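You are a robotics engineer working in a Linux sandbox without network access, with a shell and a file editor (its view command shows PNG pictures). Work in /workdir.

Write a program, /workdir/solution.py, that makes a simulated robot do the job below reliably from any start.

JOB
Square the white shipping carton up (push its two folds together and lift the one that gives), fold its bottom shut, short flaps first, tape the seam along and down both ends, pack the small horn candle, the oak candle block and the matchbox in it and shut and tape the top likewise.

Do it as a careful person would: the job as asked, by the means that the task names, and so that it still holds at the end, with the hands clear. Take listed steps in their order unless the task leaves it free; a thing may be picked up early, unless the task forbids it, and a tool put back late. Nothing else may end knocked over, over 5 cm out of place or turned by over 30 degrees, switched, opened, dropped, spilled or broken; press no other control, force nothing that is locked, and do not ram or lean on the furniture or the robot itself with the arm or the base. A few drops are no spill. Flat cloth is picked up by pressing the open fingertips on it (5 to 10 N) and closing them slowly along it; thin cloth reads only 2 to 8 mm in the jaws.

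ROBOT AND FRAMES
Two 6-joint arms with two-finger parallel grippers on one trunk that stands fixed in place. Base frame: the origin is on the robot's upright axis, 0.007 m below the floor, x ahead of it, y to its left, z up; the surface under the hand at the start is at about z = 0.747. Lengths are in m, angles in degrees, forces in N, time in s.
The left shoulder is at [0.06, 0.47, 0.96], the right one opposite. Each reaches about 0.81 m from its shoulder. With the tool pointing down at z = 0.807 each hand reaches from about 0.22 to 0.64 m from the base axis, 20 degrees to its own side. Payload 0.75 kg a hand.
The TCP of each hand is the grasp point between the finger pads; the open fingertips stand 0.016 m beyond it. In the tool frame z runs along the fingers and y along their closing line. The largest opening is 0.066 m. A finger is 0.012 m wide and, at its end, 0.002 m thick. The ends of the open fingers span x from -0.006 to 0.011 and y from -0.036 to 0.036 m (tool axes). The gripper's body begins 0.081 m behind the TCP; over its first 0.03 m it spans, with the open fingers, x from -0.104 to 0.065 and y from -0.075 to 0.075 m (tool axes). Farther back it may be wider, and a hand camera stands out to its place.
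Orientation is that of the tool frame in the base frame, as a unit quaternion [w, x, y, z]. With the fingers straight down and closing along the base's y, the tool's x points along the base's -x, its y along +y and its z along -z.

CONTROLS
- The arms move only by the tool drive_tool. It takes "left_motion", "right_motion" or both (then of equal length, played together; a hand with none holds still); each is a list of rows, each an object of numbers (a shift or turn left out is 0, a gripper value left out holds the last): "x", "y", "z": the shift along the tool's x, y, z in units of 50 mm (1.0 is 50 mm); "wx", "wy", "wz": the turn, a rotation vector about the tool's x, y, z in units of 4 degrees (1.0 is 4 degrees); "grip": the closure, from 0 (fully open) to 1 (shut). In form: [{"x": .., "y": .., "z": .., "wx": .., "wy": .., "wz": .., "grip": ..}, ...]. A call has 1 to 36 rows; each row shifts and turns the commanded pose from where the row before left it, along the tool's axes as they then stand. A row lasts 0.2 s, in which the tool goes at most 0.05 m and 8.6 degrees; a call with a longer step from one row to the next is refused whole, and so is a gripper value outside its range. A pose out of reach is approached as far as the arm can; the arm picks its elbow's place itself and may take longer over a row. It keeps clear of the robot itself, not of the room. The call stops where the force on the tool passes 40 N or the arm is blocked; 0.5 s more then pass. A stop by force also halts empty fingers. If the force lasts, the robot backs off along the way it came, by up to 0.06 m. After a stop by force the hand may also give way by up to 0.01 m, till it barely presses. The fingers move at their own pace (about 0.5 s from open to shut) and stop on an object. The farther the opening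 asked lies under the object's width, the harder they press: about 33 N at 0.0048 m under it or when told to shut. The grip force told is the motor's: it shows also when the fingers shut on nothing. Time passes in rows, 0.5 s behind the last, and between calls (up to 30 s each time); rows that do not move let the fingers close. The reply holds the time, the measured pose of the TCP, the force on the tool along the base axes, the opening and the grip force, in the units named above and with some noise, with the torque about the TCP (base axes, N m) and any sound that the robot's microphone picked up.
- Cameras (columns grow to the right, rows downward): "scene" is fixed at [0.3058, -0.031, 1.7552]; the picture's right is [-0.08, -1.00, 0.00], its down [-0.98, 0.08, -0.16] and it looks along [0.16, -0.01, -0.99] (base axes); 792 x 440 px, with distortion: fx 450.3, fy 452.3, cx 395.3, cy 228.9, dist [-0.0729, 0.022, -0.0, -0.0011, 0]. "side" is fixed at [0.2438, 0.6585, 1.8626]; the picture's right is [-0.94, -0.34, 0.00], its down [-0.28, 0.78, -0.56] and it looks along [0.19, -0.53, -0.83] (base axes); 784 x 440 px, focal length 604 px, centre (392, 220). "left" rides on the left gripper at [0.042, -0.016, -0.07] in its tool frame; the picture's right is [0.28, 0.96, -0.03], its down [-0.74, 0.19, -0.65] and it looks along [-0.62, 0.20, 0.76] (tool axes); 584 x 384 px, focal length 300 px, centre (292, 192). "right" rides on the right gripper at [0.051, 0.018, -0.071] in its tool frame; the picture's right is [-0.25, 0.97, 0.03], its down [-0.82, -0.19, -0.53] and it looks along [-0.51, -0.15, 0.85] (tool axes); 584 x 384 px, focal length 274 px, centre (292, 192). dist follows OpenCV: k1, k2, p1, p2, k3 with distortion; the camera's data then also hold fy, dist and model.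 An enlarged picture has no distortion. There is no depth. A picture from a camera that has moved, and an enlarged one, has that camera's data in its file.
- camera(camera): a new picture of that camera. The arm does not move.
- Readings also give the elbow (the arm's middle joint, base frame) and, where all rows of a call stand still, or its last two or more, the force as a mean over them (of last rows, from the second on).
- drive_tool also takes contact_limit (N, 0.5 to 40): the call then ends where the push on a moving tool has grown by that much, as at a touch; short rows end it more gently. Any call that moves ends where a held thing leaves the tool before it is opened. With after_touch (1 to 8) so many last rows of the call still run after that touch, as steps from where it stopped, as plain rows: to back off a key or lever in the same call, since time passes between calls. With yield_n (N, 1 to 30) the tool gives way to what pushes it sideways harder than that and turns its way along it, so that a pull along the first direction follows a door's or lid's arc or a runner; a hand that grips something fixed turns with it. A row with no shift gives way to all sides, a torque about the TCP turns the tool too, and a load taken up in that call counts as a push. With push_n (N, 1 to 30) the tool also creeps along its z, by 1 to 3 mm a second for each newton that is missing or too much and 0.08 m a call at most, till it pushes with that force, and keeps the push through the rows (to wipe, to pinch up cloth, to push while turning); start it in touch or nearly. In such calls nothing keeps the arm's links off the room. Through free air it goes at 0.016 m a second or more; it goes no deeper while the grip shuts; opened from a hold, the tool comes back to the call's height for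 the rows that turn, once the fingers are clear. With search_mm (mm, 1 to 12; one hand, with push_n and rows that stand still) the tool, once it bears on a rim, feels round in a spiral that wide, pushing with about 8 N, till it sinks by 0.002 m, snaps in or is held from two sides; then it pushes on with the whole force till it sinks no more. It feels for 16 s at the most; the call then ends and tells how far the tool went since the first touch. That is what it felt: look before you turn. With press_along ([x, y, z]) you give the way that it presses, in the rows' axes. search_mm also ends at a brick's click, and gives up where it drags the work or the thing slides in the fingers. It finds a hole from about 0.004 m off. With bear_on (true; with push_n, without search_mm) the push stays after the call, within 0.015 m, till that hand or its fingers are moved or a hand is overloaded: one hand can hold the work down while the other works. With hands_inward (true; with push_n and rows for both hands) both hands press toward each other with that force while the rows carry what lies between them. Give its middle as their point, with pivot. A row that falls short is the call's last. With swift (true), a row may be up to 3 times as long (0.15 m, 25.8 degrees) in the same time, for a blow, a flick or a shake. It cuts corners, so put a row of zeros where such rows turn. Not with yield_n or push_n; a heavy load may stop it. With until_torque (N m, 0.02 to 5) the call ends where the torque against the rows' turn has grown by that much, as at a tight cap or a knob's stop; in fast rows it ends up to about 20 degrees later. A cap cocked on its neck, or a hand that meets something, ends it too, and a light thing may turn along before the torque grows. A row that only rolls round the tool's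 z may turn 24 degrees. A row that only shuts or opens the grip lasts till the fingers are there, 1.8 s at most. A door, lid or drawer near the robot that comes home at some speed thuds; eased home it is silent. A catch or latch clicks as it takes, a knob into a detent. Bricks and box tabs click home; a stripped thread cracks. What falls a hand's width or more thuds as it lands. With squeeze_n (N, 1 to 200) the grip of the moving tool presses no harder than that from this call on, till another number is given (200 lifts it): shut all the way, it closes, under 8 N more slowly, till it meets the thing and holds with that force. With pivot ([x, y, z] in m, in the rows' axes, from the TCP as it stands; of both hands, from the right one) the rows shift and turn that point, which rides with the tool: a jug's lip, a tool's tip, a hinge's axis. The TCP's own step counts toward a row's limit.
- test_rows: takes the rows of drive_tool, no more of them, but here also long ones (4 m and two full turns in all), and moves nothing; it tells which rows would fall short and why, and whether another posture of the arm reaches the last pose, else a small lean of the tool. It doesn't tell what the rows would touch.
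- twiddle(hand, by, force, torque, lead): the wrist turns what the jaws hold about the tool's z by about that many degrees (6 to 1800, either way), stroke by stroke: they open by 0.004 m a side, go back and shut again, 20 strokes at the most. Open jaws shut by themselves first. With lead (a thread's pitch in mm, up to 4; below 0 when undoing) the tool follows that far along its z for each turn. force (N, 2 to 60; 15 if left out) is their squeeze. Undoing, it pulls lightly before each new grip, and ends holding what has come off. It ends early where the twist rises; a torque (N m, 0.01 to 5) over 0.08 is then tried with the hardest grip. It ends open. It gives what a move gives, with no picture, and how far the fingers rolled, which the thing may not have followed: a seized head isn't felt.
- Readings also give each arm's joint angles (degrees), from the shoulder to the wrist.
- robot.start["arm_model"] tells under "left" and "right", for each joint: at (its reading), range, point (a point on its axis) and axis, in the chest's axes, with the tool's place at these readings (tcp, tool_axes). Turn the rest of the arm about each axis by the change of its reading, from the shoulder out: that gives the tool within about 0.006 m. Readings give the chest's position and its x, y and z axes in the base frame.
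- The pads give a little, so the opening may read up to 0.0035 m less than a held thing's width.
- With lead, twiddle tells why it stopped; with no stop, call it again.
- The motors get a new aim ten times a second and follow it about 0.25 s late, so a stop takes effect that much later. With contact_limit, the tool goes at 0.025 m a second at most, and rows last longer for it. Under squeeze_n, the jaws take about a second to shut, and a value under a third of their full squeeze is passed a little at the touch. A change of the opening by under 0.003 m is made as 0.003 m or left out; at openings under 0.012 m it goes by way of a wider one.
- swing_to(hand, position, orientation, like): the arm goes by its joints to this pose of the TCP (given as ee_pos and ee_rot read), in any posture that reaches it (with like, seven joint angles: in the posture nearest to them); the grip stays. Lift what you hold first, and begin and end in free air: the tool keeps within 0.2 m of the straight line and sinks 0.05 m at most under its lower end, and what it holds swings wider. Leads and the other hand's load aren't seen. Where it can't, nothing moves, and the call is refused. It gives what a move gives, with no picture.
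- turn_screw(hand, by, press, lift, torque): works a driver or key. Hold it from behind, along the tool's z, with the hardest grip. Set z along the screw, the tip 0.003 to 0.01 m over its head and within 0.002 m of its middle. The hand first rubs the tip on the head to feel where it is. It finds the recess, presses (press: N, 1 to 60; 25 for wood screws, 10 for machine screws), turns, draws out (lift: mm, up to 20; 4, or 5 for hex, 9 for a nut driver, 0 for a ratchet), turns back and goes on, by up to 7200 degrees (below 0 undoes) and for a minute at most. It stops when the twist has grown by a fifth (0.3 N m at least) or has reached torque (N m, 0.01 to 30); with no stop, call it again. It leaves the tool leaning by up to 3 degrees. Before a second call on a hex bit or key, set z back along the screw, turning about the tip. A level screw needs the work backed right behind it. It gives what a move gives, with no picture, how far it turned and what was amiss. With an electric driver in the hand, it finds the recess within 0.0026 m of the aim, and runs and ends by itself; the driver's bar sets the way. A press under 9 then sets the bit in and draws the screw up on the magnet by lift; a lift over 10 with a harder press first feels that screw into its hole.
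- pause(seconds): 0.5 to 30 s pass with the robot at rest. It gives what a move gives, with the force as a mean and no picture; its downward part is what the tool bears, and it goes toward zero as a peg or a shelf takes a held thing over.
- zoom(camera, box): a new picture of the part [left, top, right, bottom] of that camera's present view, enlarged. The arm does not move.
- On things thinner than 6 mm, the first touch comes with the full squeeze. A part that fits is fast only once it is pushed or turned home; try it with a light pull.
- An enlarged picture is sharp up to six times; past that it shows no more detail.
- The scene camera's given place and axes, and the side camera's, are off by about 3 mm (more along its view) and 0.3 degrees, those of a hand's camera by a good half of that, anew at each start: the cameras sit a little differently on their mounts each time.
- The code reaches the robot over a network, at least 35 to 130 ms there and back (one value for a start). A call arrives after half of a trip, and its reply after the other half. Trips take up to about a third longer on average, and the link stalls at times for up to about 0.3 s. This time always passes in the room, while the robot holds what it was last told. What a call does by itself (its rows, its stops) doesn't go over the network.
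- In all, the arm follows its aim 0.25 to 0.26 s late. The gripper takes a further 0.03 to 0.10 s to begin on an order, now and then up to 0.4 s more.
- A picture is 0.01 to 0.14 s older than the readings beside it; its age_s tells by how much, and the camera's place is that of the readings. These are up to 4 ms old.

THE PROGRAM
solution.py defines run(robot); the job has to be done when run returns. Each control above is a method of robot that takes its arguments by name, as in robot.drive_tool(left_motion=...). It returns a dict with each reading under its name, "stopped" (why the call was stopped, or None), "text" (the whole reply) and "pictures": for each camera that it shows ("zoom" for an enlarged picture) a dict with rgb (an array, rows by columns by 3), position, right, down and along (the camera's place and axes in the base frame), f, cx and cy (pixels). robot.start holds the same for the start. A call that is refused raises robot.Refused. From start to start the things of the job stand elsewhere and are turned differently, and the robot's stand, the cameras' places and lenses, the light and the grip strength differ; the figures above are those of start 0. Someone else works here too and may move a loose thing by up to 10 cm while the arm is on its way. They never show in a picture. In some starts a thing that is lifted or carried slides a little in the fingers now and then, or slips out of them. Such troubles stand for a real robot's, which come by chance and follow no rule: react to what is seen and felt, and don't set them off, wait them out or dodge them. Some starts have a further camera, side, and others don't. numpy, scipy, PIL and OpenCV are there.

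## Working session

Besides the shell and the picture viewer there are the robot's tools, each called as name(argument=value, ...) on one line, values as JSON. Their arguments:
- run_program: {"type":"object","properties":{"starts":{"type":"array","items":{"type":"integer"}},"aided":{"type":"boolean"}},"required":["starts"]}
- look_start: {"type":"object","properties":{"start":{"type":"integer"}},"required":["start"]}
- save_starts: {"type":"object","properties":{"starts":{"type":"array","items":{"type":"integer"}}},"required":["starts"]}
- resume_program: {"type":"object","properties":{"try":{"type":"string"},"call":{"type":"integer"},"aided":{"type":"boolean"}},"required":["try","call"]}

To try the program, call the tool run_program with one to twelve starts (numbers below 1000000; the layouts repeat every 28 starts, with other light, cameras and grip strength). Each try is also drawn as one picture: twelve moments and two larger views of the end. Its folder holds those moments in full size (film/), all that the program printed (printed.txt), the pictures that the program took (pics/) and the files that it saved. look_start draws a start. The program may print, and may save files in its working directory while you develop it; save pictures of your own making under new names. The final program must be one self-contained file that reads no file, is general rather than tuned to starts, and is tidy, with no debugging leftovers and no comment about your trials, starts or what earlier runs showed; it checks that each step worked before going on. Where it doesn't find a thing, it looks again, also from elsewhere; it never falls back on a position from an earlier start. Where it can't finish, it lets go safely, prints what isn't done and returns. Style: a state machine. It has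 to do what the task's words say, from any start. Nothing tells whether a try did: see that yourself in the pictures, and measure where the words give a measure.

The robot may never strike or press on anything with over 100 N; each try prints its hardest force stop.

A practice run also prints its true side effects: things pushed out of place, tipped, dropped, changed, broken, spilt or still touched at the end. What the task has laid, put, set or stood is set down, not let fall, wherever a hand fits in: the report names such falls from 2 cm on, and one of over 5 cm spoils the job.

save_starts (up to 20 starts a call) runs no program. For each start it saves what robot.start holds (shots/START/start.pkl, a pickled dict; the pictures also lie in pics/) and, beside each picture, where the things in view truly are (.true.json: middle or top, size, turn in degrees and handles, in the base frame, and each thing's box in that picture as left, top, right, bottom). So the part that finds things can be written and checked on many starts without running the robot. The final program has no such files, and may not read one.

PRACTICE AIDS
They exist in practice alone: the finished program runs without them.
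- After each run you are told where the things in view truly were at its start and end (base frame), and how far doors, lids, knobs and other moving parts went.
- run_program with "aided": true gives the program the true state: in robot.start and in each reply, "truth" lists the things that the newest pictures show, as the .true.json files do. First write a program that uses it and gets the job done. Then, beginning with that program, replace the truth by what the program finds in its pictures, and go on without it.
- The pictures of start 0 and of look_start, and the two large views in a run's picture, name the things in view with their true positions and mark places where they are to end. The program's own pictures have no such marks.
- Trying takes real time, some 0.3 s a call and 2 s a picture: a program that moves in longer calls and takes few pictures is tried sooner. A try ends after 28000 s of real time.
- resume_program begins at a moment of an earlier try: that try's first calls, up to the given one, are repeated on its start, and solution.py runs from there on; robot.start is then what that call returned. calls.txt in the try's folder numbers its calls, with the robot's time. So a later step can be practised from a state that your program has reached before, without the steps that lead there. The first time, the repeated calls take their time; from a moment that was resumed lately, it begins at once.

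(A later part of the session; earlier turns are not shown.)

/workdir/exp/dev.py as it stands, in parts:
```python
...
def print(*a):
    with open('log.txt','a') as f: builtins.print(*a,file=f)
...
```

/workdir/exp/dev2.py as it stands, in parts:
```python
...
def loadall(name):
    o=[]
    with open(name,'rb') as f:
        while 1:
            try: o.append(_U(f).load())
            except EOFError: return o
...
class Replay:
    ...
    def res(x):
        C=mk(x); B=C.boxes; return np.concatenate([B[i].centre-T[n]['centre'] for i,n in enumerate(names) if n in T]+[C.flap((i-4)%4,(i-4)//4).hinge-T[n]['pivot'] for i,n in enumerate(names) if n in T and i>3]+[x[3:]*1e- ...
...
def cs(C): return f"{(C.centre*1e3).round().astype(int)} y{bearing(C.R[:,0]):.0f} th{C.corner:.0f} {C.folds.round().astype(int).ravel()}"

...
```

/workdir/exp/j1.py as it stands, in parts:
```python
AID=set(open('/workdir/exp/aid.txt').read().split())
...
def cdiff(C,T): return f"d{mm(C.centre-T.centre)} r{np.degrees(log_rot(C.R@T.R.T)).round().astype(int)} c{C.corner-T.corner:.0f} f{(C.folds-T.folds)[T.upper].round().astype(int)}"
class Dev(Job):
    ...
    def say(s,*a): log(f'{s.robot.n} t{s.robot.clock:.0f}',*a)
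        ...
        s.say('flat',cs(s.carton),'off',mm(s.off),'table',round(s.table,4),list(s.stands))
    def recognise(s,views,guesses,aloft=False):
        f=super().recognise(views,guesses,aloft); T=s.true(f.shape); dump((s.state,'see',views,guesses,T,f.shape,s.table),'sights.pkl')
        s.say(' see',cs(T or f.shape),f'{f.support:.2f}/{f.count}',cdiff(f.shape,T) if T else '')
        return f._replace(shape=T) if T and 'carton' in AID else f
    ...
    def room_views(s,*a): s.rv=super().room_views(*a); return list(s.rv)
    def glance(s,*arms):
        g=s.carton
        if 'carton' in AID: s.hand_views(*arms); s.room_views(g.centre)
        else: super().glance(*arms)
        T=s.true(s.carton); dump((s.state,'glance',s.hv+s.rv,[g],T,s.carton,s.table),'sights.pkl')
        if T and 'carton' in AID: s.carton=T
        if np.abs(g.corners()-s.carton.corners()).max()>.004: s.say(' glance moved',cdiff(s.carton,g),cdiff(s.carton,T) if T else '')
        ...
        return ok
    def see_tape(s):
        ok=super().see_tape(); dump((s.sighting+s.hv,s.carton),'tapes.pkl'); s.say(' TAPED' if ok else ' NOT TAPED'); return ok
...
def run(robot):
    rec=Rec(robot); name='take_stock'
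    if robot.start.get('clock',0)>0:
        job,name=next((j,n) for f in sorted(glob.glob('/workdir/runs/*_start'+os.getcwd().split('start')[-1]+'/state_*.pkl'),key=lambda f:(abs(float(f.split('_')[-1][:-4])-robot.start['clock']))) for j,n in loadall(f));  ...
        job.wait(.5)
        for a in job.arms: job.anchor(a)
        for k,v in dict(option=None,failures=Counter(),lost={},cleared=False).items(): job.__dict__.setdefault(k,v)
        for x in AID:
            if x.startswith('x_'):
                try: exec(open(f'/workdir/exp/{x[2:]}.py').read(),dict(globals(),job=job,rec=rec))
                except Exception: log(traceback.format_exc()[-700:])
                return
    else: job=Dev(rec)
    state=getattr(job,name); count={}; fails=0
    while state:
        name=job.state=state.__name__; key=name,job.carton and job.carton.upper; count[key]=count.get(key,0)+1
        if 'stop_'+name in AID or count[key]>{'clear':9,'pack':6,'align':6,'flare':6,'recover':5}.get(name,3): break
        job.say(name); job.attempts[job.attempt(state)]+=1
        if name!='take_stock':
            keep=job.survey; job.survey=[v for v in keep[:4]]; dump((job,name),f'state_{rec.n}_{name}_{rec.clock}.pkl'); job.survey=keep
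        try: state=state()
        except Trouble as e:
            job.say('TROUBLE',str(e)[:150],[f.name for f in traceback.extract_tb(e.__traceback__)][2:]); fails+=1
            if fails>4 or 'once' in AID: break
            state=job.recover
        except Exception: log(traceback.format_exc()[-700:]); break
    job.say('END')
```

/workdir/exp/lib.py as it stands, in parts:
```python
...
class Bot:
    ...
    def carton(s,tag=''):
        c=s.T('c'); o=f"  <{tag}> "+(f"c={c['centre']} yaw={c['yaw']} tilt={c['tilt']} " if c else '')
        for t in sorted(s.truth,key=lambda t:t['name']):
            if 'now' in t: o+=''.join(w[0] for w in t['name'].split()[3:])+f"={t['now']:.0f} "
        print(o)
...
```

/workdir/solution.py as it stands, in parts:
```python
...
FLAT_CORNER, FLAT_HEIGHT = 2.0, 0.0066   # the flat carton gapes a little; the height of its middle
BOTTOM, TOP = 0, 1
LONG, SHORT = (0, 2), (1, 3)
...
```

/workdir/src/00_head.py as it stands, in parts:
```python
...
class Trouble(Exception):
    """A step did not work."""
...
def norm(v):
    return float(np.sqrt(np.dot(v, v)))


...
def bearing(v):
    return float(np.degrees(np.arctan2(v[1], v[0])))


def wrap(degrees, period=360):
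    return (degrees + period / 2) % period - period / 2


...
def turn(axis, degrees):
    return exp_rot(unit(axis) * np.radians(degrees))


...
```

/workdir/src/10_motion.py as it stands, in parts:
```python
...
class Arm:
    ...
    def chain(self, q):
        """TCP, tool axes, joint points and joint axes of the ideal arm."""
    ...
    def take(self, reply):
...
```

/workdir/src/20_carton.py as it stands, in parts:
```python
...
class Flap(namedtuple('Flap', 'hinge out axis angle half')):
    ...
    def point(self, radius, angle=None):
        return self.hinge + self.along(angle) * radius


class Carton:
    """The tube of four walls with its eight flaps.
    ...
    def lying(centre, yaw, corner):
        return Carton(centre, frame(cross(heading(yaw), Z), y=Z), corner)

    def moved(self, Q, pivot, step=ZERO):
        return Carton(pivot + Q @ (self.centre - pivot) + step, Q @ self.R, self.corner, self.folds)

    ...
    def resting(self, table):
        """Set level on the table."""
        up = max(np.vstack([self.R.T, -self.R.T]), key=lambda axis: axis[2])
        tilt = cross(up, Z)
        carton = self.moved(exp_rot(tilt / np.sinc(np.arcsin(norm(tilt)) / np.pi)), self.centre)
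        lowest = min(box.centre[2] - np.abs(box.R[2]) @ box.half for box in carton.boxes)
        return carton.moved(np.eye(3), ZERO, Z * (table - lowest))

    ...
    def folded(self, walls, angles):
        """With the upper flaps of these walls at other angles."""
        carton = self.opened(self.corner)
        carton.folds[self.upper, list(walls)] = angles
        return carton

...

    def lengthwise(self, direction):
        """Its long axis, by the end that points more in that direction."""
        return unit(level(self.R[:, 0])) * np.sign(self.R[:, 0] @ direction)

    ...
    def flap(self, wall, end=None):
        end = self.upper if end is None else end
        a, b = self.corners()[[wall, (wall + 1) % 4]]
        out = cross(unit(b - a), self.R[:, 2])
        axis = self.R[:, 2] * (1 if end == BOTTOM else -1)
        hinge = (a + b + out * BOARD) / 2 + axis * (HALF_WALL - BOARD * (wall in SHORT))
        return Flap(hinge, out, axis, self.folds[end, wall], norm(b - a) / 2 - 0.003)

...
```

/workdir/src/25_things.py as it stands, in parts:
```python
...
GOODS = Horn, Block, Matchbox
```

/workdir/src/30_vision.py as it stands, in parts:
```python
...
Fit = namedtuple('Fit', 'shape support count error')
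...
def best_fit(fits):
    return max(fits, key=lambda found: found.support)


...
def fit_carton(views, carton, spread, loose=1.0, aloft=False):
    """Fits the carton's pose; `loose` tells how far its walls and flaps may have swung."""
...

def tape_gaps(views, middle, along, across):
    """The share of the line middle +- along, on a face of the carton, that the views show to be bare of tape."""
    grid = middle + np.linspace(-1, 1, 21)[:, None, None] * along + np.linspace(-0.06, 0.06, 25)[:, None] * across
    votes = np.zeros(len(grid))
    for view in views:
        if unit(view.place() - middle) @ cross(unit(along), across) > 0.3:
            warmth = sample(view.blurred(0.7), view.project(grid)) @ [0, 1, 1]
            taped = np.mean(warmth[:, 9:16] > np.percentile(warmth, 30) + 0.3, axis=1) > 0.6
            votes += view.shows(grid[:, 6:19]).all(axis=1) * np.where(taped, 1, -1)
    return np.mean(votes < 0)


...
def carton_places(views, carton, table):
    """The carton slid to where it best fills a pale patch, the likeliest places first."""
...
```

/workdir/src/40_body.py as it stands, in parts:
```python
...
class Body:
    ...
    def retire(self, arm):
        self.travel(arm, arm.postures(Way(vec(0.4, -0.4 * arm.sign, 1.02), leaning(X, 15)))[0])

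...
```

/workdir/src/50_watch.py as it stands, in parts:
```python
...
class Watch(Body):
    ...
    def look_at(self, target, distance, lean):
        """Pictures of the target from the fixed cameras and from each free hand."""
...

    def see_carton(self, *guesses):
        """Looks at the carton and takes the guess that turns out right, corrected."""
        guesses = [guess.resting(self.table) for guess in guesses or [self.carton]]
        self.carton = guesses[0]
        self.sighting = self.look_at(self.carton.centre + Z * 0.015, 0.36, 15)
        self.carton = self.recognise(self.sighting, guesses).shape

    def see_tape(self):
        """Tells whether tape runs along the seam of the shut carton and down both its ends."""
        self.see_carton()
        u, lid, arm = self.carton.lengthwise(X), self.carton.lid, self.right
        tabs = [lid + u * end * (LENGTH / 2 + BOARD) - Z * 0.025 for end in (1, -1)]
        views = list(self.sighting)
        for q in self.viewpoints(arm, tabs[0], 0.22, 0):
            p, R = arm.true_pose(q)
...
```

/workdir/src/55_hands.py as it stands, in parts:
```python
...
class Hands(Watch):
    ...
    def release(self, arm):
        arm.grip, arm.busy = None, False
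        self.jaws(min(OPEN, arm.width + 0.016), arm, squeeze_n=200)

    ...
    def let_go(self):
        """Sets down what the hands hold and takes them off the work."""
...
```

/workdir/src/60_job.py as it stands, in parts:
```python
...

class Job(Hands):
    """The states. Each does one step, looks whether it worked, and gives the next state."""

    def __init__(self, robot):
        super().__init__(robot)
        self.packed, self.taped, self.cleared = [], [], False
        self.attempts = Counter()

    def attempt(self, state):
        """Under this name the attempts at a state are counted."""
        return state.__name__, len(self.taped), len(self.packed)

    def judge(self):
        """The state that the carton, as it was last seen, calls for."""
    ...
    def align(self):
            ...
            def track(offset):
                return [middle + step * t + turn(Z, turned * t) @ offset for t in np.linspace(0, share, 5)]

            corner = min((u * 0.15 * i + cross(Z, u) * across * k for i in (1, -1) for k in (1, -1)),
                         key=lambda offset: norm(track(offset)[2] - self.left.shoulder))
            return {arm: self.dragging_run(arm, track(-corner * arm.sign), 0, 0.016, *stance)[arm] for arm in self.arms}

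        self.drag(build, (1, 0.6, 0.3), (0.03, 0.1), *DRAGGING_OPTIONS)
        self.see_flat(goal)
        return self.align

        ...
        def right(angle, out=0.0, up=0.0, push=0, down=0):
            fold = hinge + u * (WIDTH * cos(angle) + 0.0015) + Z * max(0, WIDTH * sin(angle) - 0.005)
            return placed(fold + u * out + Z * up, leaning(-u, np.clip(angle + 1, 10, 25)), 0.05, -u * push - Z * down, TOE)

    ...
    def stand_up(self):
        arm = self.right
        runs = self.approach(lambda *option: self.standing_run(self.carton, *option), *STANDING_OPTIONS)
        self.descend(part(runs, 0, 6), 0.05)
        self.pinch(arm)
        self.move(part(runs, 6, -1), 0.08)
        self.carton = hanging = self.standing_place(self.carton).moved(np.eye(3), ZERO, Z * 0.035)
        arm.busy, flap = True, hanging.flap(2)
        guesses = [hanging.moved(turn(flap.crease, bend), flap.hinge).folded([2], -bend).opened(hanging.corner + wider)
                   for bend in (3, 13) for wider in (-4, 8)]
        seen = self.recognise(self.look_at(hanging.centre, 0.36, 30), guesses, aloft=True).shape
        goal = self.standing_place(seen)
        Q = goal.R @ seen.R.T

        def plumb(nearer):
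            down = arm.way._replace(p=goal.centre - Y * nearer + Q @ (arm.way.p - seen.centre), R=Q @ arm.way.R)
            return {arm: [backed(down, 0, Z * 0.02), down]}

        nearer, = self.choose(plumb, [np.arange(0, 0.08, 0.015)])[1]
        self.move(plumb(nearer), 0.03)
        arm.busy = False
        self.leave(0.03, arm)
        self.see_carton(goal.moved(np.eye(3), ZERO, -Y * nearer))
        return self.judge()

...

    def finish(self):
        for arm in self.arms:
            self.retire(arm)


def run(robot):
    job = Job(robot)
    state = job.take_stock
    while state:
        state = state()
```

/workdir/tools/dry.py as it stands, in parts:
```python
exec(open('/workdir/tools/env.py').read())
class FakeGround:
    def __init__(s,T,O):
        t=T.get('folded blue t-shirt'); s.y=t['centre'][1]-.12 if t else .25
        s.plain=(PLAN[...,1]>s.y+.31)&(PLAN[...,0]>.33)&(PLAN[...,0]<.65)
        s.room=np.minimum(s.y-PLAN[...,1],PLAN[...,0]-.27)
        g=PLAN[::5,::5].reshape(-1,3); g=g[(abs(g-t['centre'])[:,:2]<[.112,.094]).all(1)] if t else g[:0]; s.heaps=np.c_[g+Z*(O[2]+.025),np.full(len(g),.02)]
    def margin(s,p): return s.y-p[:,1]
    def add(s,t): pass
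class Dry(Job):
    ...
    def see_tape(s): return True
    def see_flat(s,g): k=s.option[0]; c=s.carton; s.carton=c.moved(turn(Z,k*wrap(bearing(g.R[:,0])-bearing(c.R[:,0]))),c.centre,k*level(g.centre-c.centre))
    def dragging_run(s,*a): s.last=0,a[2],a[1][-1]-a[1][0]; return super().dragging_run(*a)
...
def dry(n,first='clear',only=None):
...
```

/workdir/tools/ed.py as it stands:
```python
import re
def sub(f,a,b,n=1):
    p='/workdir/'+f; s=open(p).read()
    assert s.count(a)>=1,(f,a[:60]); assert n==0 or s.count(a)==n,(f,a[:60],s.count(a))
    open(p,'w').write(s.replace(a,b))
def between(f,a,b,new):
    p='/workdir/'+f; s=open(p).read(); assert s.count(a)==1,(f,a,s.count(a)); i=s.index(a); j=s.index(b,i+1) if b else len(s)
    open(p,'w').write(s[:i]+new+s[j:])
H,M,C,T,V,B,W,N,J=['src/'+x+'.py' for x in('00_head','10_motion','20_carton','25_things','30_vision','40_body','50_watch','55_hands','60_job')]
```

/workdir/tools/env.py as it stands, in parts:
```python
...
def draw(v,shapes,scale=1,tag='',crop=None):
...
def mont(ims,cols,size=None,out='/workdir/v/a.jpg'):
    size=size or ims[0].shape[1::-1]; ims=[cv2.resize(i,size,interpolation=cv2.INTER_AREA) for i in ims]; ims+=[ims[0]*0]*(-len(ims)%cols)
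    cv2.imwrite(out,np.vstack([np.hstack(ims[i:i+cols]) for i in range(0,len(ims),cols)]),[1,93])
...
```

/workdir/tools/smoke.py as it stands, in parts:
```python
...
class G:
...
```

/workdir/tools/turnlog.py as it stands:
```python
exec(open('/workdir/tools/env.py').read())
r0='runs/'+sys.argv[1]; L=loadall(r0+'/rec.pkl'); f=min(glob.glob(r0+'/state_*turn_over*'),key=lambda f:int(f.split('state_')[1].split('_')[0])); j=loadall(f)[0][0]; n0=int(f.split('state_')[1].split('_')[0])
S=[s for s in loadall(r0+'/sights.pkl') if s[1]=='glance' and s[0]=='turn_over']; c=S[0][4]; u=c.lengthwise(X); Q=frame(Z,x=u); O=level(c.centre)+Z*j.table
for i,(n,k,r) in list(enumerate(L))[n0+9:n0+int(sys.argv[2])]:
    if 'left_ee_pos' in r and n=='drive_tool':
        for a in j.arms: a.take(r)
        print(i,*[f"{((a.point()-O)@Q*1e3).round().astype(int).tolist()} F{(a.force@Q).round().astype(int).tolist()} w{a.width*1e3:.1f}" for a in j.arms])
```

```bash
cd /workdir && python3 - <<'E'
exec(open('/workdir/tools/ed.py').read())
sub(V,"def tape_gaps(",'''def refold(views, found):
    """Tries whether the upper flaps of a standing carton fit better at quite other angles."""
    if abs(found.shape.R[2, 2]) > 0.9 and not found.shape.shut:
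        for wall, angle in itertools.product(LONG + SHORT, (-8, 45, 88)):
            if abs(angle - found.shape.flap(wall).angle) > 22:
                other = fit_carton(views, found.shape.folded([wall], angle), 0.012)
                if other.support > found.support + 0.025:
                    found = other
    return found


def tape_gaps(''')
between(W,"    def recognise(","    def glance(",'''    def recognise(self, views, guesses):
        """The fit of one of these guesses, or else of the carton in another place, shape or attitude."""
        elsewhere = (itertools.islice(carton_places(views, shape.resting(self.table), self.table), 5)
                     for shape in guesses + guesses[0].tumbled())
        found = []
        for shapes in itertools.chain([guesses], elsewhere):
            best = best_fit(fit_carton(views, shape, 0.02) for shape in shapes)
            found.append(refold(views, best) if best.support > 0.25 else best)
            if found[-1].support > 0.47:
                break
        return best_fit(found)

''')
between(W,"    def see_carton(","    def see_tape(",'''    def see_carton(self, *guesses):
        """Looks at the carton, if need be again from farther off, and takes the guess that turns out right."""
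        guesses = [guess.resting(self.table) for guess in guesses or [self.carton]]
        self.carton = guesses[0]
        for distance, lean, enough in ((0.36, 15, 0.45), (0.45, 0, 0.33)):
            self.sighting = self.look_at(self.carton.centre + Z * 0.015, distance, lean)
            found = self.recognise(self.sighting, guesses)
            if found.support > 0.33:
                self.carton = found.shape
            if found.support > enough:
                return
        raise Trouble('the carton is not to be seen')

''')
between(W,"    def see_flat(","    def recognise(","")
sub(J,"self.see_flat(goal)\n        return self.align","self.see_carton(goal, self.carton)\n        return self.judge()")
sub(J,"seen = self.recognise(self.look_at(hanging.centre, 0.36, 30), guesses, aloft=True).shape","""views = self.look_at(hanging.centre, 0.36, 30)
        seen = best_fit(fit_carton(views, guess, 0.02, aloft=True) for guess in guesses).shape""")
sub(C,"    def lengthwise(",'''    def tumbled(self):
        """The shapes in which it may come to rest after a mishap."""
        if self.folds.max() > 60:
            return [self.moved(turn(self.R[:, 0], roll), self.centre) for roll in (180, 90, 270)]
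        return ([Carton(self.centre, np.eye(3), corner) for corner in (26, 90, 60, 125, 154)]
                + [Carton.lying(self.centre, 0, corner) for corner in (26, FLAT_CORNER, 14, 60, 90)])

    def lengthwise(''')
between(J,"    def finish(self)",None,'''    def finish(self):
        for arm in self.arms:
            self.retire(arm)
        print('The carton is packed, shut and taped.')

    def give_up(self):
        with suppress(Trouble):
            self.let_go()
        for arm in self.arms:
            with suppress(Trouble):
                self.retire(arm)
        steps = ([('shutting and taping the bottom', BOTTOM in self.taped)]
                 + [('packing the ' + kind.name, kind in self.packed) for kind in GOODS]
                 + [('shutting and taping the top', TOP in self.taped)])
        print('Not done:', ', '.join(step for step, done in steps if not done) or 'taking the hands clear')


def run(robot):
    job = Job(robot)
    state = job.take_stock
    while state:
        job.attempts[job.attempt(state)] += 1
        if job.attempts[job.attempt(state)] > ATTEMPTS.get(state.__name__, 4):
            state = job.give_up
        try:
            state = state()
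        except (Trouble, robot.Refused) as trouble:
            print('%s: %s' % (state.__name__, trouble))
            state = job.recover if state != job.give_up else None
''')
sub(J,"\n\n\nclass Job(Hands):","\nATTEMPTS = {'clear': 14, 'align': 8, 'flare': 7, 'recover': 9}   # at one stage of the job; 4 for the other states\n\n\nclass Job(Hands):")
sub('exp/j1.py',"def recognise(s,views,guesses,aloft=False):\n        f=super().recognise(views,guesses,aloft)","def recognise(s,views,guesses):\n        f=super().recognise(views,guesses)")
sub('exp/j1.py',"        s.say(' see',cs","        if f.support<.47 or T and (norm(T.centre-f.shape.centre)>.01 or np.abs(T.folds-f.shape.folds)[T.upper].max()>15): s.say('  POOR',s.state,round(f.support,2),T and cdiff(f.shape,T))\n        s.say(' see',cs")
E
grep -n "see_flat\|def see_carton\|def recognise\|fit_carton" tools/dry.py tools/smoke.py | cut -c1-260
cat > /tmp/c.py <<'E'
exec(open('/workdir/tools/env.py').read())
t0=time.time(); res={}
for r,key,vs,T,t in loadall('/tmp/D.pkl')[0]:
    if key[1]=='side' or T.shut: continue
    f=T.folds[T.upper]; G=[T]+([T.folded(LONG,0),T.folded([0],0)] if f[0]>40 else [T.folded(LONG,53),T.folded([2],53)] if f[1]>70 else [T.folded(SHORT,88),T.folded([1],88)])
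    if abs(T.corner-90)>10: G=G[:1]
    res.setdefault(key,[]).append('/'.join(str(round(np.abs(refold(vs,fit_carton(vs,g,.02)).shape.folds-T.folds)[T.upper].max())) for g in G))
for k in res: print(k,*res[k])
print(time.time()-t0)
E
python3 /tmp/c.py
```

```text
tools/dry.py:41:    def see_flat(s,g): k=s.option[0]; c=s.carton; s.carton=c.moved(turn(Z,k*wrap(bearing(g.R[:,0])-bearing(c.R[:,0]))),c.centre,k*level(g.centre-c.centre))
tools/dry.py:46:    def recognise(s,v,g,aloft=0): return Fit(g[0],1,100,None)
('stand_up', 0) 1 3 0 1
('square', 0) 1/1/1 2/2/2 1/1/1 1/1/1
('fold_short', 0) 1/1/1 2/2/2 1/1/1 1/1/1
('fold_long', 0) 1/1/1 1/1/1 1/1/1 1/1/1
('turn_over', 1) 2/2/2 1/1/1 2/1/2 1/1/1
('flare', 1) 1/1/1 1/1/1
('pack', 1) 1/1/1 1/116/1
('fold_short', 1) 1/1/1 0/23/3
('fold_long', 1) 0/0/0 1/1/1
('tape', 1) 1/93/1
('recover', 1) 1/1/1
150.99329161643982
```

```bash
cd /workdir && sed -n '42,48p' tools/dry.py | cut -c1-220; cat tools/smoke.py | cut -c1-240
```

```text
    def dragging_run(s,*a): s.last=0,a[2],a[1][-1]-a[1][0]; return super().dragging_run(*a)
    def drag(s,*a,**k): super().drag(*a,**k); s.worst['opt'].append(f'drag {s.last[2][:2].round(2)} {s.last[1]:.0f}'); s.note('jump',-99)
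    def find(s,k,near): s.things[k]=s.things[k].nudged(vec(*s.last[2],s.last[1],0))
    def glance(s,*a): pass
    def recognise(s,v,g,aloft=0): return Fit(g[0],1,100,None)
    def choose(s,build,options,but=None):
        r=super().choose(build,options,but)
"""runs the built solution.py on an ideal kinematic robot, perception stubbed"""
import sys,os,pickle,shutil,glob,numpy as np
n=int(sys.argv[1]); D=f'/tmp/smoke_start{n}'; shutil.rmtree(D,ignore_errors=True); os.makedirs(D); os.chdir(D)
S={}; exec(compile(open('/workdir/solution.py').read(),'/workdir/solution.py','exec'),S)
if 'truething' not in S: exec(open('/workdir/exp/dev2.py').read(),S)
globals().update({k:v for k,v in S.items() if not k.startswith('__')})
LAY=pickle.load(open('/workdir/shots/lay.pkl','rb')); T=dict(pickle.load(open('/workdir/shots/more.pkl','rb')).get(n,{}),**{t['name']:t for t in LAY[n]['things']}); O,u,_=LAY[n]['flat']
class Fake:
    class Refused(Exception): pass
    def __init__(s):
        s.start=pickle.load(open(f'/workdir/shots/{n}/start.pkl','rb')); s.r=dict(s.start); s.A={h:Arm(h) for h in('left','right')}
        for a in s.A.values(): a.take(s.start); a.lean=np.eye(3); a.cmd=a.chain(a.read)[:2]
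    def go(s,h,p,R,near=None):
        a=s.A[h]; a.cmd=p,R; q=a.solve(Way(p,R),a.read if near is None else near)
        if q is not None: a.read=q+a.give(q,ZERO,TIP)
        p,R=a.chain(a.read)[:2]; s.r.update({h+'_ee_pos':list(p),h+'_ee_rot':list(np.roll(Rotation.from_matrix(R).as_quat(),1)),h+'_joint angles':list(np.insert(np.degrees(a.read),2,0))})
    def out(s,t,pics={}): s.r['clock']=round(s.r['clock']+t,1); return dict(s.r,stopped=None,text='',pictures=pics)
    def drive_tool(s,left_motion=(),right_motion=(),**o):
        assert set(o)<={'squeeze_n','contact_limit'}
        for h,rows in(('left',left_motion),('right',right_motion)):
            for r in rows:
                p,R=s.A[h].cmd; s.go(h,p+R@vec(r['x'],r['y'],r['z'])*.05,R@exp_rot(np.radians(4*vec(r['wx'],r['wy'],r['wz']))))
                if 'grip' in r:
                    f=sys._getframe(); k=None
                    while f: k=f.f_locals['kind'] if f.f_code.co_name=='pick' else k; f=f.f_back
                    g=getattr(JOB[0],h).grip; s.r[h+'_width']=max((1-r['grip'])*OPEN,g.width if g else k.breadth/1e3 if k else .003)
        return s.out(.5+.2*max(len(left_motion),len(right_motion)))
    def swing_to(s,hand,position,orientation,like): s.go(hand,vec(*position),Rotation.from_quat(np.roll(orientation,-1)).as_matrix()); return s.out(1)
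    def pause(s,seconds): assert .5<=seconds<=30; return s.out(seconds)
    def camera(s,camera): return s.out(0,{camera:s.start['pictures'][camera]})
    def zoom(s,camera,box): return s.out(0,{'zoom':s.start['pictures'][camera]})
JOB=[]; i0=Job.__init__; Job.__init__=lambda s,r:(JOB.append(s),i0(s,r))[1]
S['fit']=lambda v,b,sg,sp: Fit(b(np.zeros(len(sg))),.9,300,np.zeros(len(sg)))
S['find_flat']=lambda v,t: [Carton.lying(O+u*.185+Z*FLAT_HEIGHT,bearing(u),FLAT_CORNER)]
def srch(v,k,t,reg,*a):
    if k in JOB[0].things: return k(PLAN[reg].mean(0)+Z*t,np.eye(3))
    return truething(k,T[TN[k]])
S['search']=lambda *a: Fit(srch(*a),.9,50,None)
class G:
    def __init__(s,*a): s.heaps=np.zeros((0,4)); s.plain=(PLAN[...,1]>.5)&(PLAN[...,0]<.65); s.room=np.minimum(.2-PLAN[...,1],PLAN[...,0]-.2)
    def margin(s,p): return .2-p[:,1]
    def add(s,t): pass
S['Ground']=S['G']=G
if os.path.exists('/workdir/tools/smoke_more.py'): exec(open('/workdir/tools/smoke_more.py').read())
S['run'](Fake())
if os.path.exists('log.txt'): L=open('log.txt').read().split('\n'); print(len(L),'lines'); print('\n'.join([l for l in L[:-6] if 'TROUBLE' in l]+L[-6:]))
```

```bash
cd /workdir && python3 - <<'E'
exec(open('/workdir/tools/ed.py').read())
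sub(V,"""        for wall, angle in itertools.product(LONG + SHORT, (-8, 45, 88)):
            if abs(angle - found.shape.flap(wall).angle) > 22:
                other = fit_carton(views, found.shape.folded([wall], angle), 0.012)""","""        for walls, angle in itertools.product([LONG, SHORT, *zip(LONG + SHORT)], (-8, 45, 88)):
            if all(abs(angle - found.shape.flap(wall).angle) > 22 for wall in walls):
                other = fit_carton(views, found.shape.folded(walls, angle), 0.012)""")
sub('tools/dry.py',"    def see_flat(s,g): k=","    def see_carton(s,*G):\n        if sys._getframe(1).f_code.co_name!='align': return super().see_carton(*G)\n        g=G[0]; k=")
sub('tools/dry.py',"class FakeGround:","fit_carton=lambda v,g,*a,**k: Fit(g,1,100,None)\nclass FakeGround:")
between('exp/j1.py',"    state=getattr(job,name); count","        if name!='take_stock'","""    state=getattr(job,name); fails=0
    while state:
        job.attempts[job.attempt(state)]+=1
        if job.attempts[job.attempt(state)]>ATTEMPTS.get(state.__name__,4): state=job.give_up
        name=job.state=state.__name__
        if 'stop_'+name in AID: break
        job.say(name)
""")
sub('exp/j1.py',"if fails>4 or 'once' in AID: break","if fails>7 or 'once' in AID: break")
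E
cat tools/smoke_more.py 2>/dev/null | cut -c1-200; echo "S['tape_gaps']=lambda *a: 0" >> tools/smoke_more.py; cat tools/b.sh; echo "probe stop_pack once" > exp/aid.txt; tools/b.sh exp/j1.py; python3 tools/smoke.py 3 | tail -3; python3 tools/dry.py 2 2>&1 | tr '|' '\n' | grep -E "turn_over|Error|Trouble" | cut -c1-200
```

```text
#!/bin/bash
# b.sh [exp file]: builds solution.py from src (+ dev harness + experiment)
cd /workdir; if [ -z "$1" ]; then cat src/*.py > solution.py; else cat src/*.py exp/dev2.py "$@" > solution.py; fi; python3 -m py_compile solution.py; wc -l solution.py
2455 solution.py
480 t710 flare
480 t710 END

 turn_over {} [(5, 30, 28, 0.42, -20), (5, 0.06, 1, -12)] 
```

resume_program(try="053_start129", call=356, aided=true)

```text
start 129: the program ran to its end; ended at 707 s after 61 calls; force stops 0; side effects: none; picture: runs/057_start129/film.png
truly, at the start (base frame, m): small horn candle middle [0.458, 0.003, 0.753], turned 132.0 degrees; white shipping carton inside top [0.398, -0.223, 0.818], turned 7.0 degrees; oak candle block middle [0.392, 0.144, 0.757], turned -20.0 degrees; matchbox middle [0.588, 0.098, 0.751], turned 36.0 degrees; white shipping carton left wall middle [0.358, -0.183, 0.748], turned to 2.0 degrees (shut 90.0, open 0.0); white shipping carton left bottom flap middle [0.368, -0.267, 0.748], turned to 0.0 degrees (shut 90.0, open 0.0); white shipping carton front bottom flap middle [0.404, -0.266, 0.741], turned to -0.0 degrees (shut 90.0, open 0.0); white shipping carton left top flap middle [0.348, -0.098, 0.748], turned to 0.0 degrees (shut 90.0, open 0.0); white shipping carton front top flap middle [0.382, -0.09, 0.741], turned to -0.0 degrees (shut 90.0, open 0.0); white shipping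 carton back wall middle [0.542, -0.16, 0.75], turned to 178.0 degrees (shut 90.0, open 0.0); white shipping carton back bottom flap middle [0.553, -0.248, 0.75], turned to 0.0 degrees (shut 90.0, open 0.0); red tape gun middle [0.465, -0.411, 0.768], turned -7.0 degrees; white shipping carton back top flap middle [0.531, -0.072, 0.75], turned to 0.0 degrees (shut 90.0, open 0.0); folded blue t-shirt middle [0.452, 0.291, 0.771], turned -92.0 degrees; white shipping carton right top flap middle [0.566, -0.071, 0.744], turned to -0.0 degrees (shut 90.0, open 0.0); folded blue t-shirt middle [0.462, 0.295, 0.749], turned -95.0 degrees
truly, at the end (base frame, m): white shipping carton middle [0.43, -0.005, 0.792], turned -64.0 degrees; small horn candle middle [0.466, 0.582, 0.753], turned 72.0 degrees; white shipping carton inside top [0.362, -0.039, 0.747], turned -64.0 degrees; oak candle block middle [0.499, 0.681, 0.757], turned -90.0 degrees; matchbox middle [0.626, 0.514, 0.751], turned 10.0 degrees; white shipping carton left wall middle [0.313, 0.058, 0.792], turned to 87.4 degrees (shut 90.0, open 0.0); white shipping carton front top flap middle [0.428, -0.006, 0.881], turned to 4.1 degrees (shut 90.0, open 0.0); white shipping carton left bottom flap middle [0.332, 0.025, 0.745], turned to 89.9 degrees (shut 90.0, open 0.0); white shipping carton back top flap middle [0.295, -0.079, 0.881], turned to -1.2 degrees (shut 90.0, open 0.0); white shipping carton left top flap middle [0.313, 0.058, 0.877], turned to 0.4 degrees (shut 90.0, open 0.0); white shipping carton back wall middle [0.296, -0.079, 0.792], turned to 92.6 degrees (shut 90.0, open 0.0); white shipping carton front bottom flap middle [0.396, -0.022, 0.741], turned to 90.2 degrees (shut 90.0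, open 0.0); white shipping carton right top flap middle [0.413, -0.142, 0.877], turned to 0.1 degrees (shut 90.0, open 0.0); white shipping carton back bottom flap middle [0.33, -0.062, 0.741], turned to 90.2 degrees (shut 90.0, open 0.0); white shipping carton right wall middle [0.412, -0.142, 0.792], turned to 87.4 degrees (shut 90.0, open 0.0); white shipping carton right bottom flap middle [0.394, -0.109, 0.745], turned to 89.9 degrees (shut 90.0, open 0.0)
truly, parts that move: white shipping carton left wall turns from 90 (shut) to 0 (open) degrees: 2 at the start, 2 to 135 on the way, 87.4 at the end; white shipping carton left bottom flap turns from 90 (shut) to 0 (open) degrees: 0 at the start, -1.8 to 148.1 on the way, 89.9 at the end; white shipping carton front bottom flap turns from 90 (shut) to 0 (open) degrees: -0 at the start, -1.5 to 90.3 on the way, 90.2 at the end; white shipping carton left top flap turns from 90 (shut) to 0 (open) degrees: 0 at the start, -0.4 to 2.4 on the way, 0.4 at the end; white shipping carton front top flap turns from 90 (shut) to 0 (open) degrees: -0 at the start, -0 to 16.4 on the way, 4.1 at the end; white shipping carton back wall turns from 90 (shut) to 0 (open) degrees: 178 at the start, 45 to 178 on the way, 92.6 at the end; white shipping carton back bottom flap turns from 90 (shut) to 0 (open) degrees: 0 at the start, -6.7 to 90.3 on the way, 90.2 at the end; white shipping carton back top flap turns from 90 (shut) to 0 (open) degrees: 0 at the start, -11.5 to 3.1 on the way, -1.2 at the end
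```

```bash
cd /workdir
tail -9 runs/057_start129/log.txt | cut -c1-160; python3 tools/turnlog.py 057_start129 19
```

```text
3 t597 turn_over
40 t662   POOR turn_over 0.45 d[-4 -7 74] r[-101  148    1] c7 f[-2 -4 -2  0]
40 t662  see [342 -24 792] y-56 th87 [90 90 90 90  4  0 -1  0] 0.45/197 d[-4 -7 74] r[-101  148    1] c7 f[-2 -4 -2  0]
47 t677   POOR turn_over 0.42 d[ 1 -4 76] r[-102  148   -1] c6 f[-3 -2  0 -2]
47 t677  see [342 -24 793] y-56 th87 [68 87 51 90  4  0 -1  0] 0.42/230 d[ 1 -4 76] r[-102  148   -1] c6 f[-3 -2  0 -2]
47 t677 turn_over
61 t707 TROUBLE the flap is not in the jaws ['pinch']
61 t707 END
13 [-128, 70, 32] F[-6, 1, 6] w18.2 [0, 56, 199] F[0, 0, 4] w60.0
14 [-126, 72, 30] F[-5, 1, 7] w18.2 [0, 56, 196] F[0, 0, 1] w60.0
15 [-90, 71, 14] F[-18, 3, 9] w17.9 [4, 29, 180] F[0, 6, 18] w60.0
16 [-88, 67, 15] F[-11, 0, 6] w4.9 [4, 30, 180] F[0, 8, 18] w60.0
17 [-87, 69, 15] F[-8, 1, 8] w3.4 [4, 9, 264] F[1, 2, -4] w60.0
18 [-86, 70, 15] F[-7, 1, 8] w3.4 [209, -243, 264] F[4, 7, 3] w60.0
19 [-86, 73, 63] F[9, -1, -10] w3.4 [209, -243, 263] F[5, 8, 2] w60.0
20 [-15, -71, 251] F[12, -10, -6] w3.0 [209, -243, 263] F[4, 8, 2] w60.0
21 [-26, -43, 270] F[12, -9, -6] w3.0 [209, -243, 263] F[5, 7, 3] w60.0
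```

```bash
cd /workdir && cat > /tmp/c.py <<'E'
exec(open('/workdir/tools/env.py').read())
r0='runs/057_start129'; L=loadall(r0+'/rec.pkl'); j=loadall(glob.glob(r0+'/state_3_*')[0])[0][0]
for i,(n,k,r) in list(enumerate(L))[21:36]:
    if n=='drive_tool':
        for a in j.arms: a.take(r)
        print(i,*[f"{(a.point()*1e3).round().astype(int).tolist()} F{a.force.round().astype(int).tolist()} w{a.width*1e3:.1f}" for a in j.arms])
st,k,vs,g,T,f,t=[s for s in loadall(r0+'/sights.pkl') if s[1]=='see'][0]
print(cs(g[0]),fit_carton(vs,T,.02).support,[(*((c.centre-T.centre)[:2]*1e3).round().astype(int).tolist(),round(wrap(bearing(c.R[:,0])-bearing(T.R[:,0]),180))) for i,c in zip(range(8),carton_places(vs,g[0],t))])
mont([draw(v,[T]) for v in vs[:3]],3,(400,260))
E
python3 /tmp/c.py
```

```text
21 [361, -95, 1010] F[3, -15, -6] w3.0 [401, -402, 1003] F[9, 2, 3] w60.0
22 [315, -85, 909] F[1, -12, -2] w3.6 [401, -402, 1003] F[8, 2, 2] w60.0
23 [315, -85, 909] F[1, -11, -2] w3.6 [401, -402, 1003] F[7, 3, 3] w60.0
24 [315, -84, 908] F[1, -12, -1] w3.6 [441, -132, 1040] F[-11, -12, -7] w50.0
25 [314, -84, 908] F[1, -12, -2] w3.6 [449, -134, 1001] F[12, 12, 3] w50.0
26 [314, -84, 908] F[2, -11, -3] w3.6 [458, -138, 952] F[0, 1, 4] w50.0
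27 [314, -84, 908] F[1, -12, -2] w3.6 [459, -137, 951] F[2, 3, 3] w0.0
28 [313, -83, 906] F[1, -9, -3] w13.7 [459, -137, 951] F[3, 3, 4] w0.0
29 [279, -68, 978] F[1, 0, -8] w13.7 [459, -137, 951] F[1, 2, 4] w0.0
30 [279, -68, 978] F[2, 0, -7] w13.7 [458, -137, 951] F[-2, -1, 0] w30.0
31 [279, -68, 978] F[2, -1, -7] w13.7 [449, -135, 1005] F[1, 0, -4] w30.0
32 [279, -68, 978] F[1, 0, -7] w13.7 [330, -139, 1080] F[8, 8, 5] w65.9
33 [156, -91, 1249] F[-3, 9, -1] w65.9 [329, -140, 1079] F[8, 7, 4] w65.9
35 [307, 79, 1063] F[-6, 9, -5] w65.9 [329, -140, 1079] F[8, 8, 5] w65.9
[424 -42 844] y-20 th88 [51 85 47 84  0 -2  2  0] 0.7866723744951667 [(8, -10, 1), (8, -7, 1), (17, -19, 1), (35, 23, -34), (17, -22, 1), (44, 11, -29), (26, -61, -39), (-16, 26, 1)]
```

View /workdir/v/a.jpg

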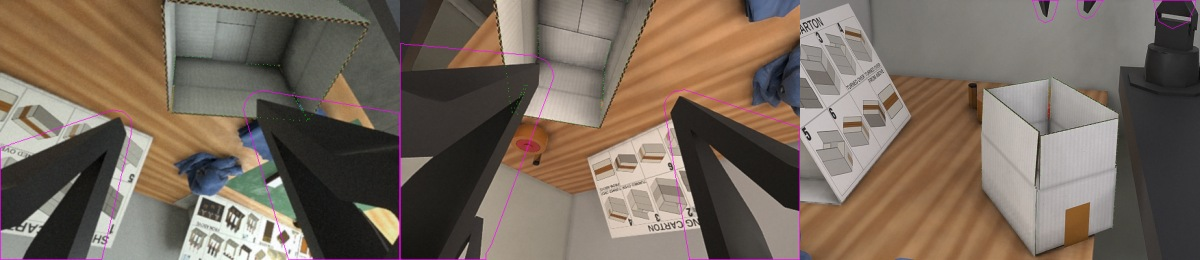

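```bash
cd /workdir && echo "probe" > exp/aid.txt; tools/b.sh exp/j1.py; python3 tools/smoke.py 3 | tail -3
```

```text
2455 solution.py
723 t1098 finish
725 t1104 END
```

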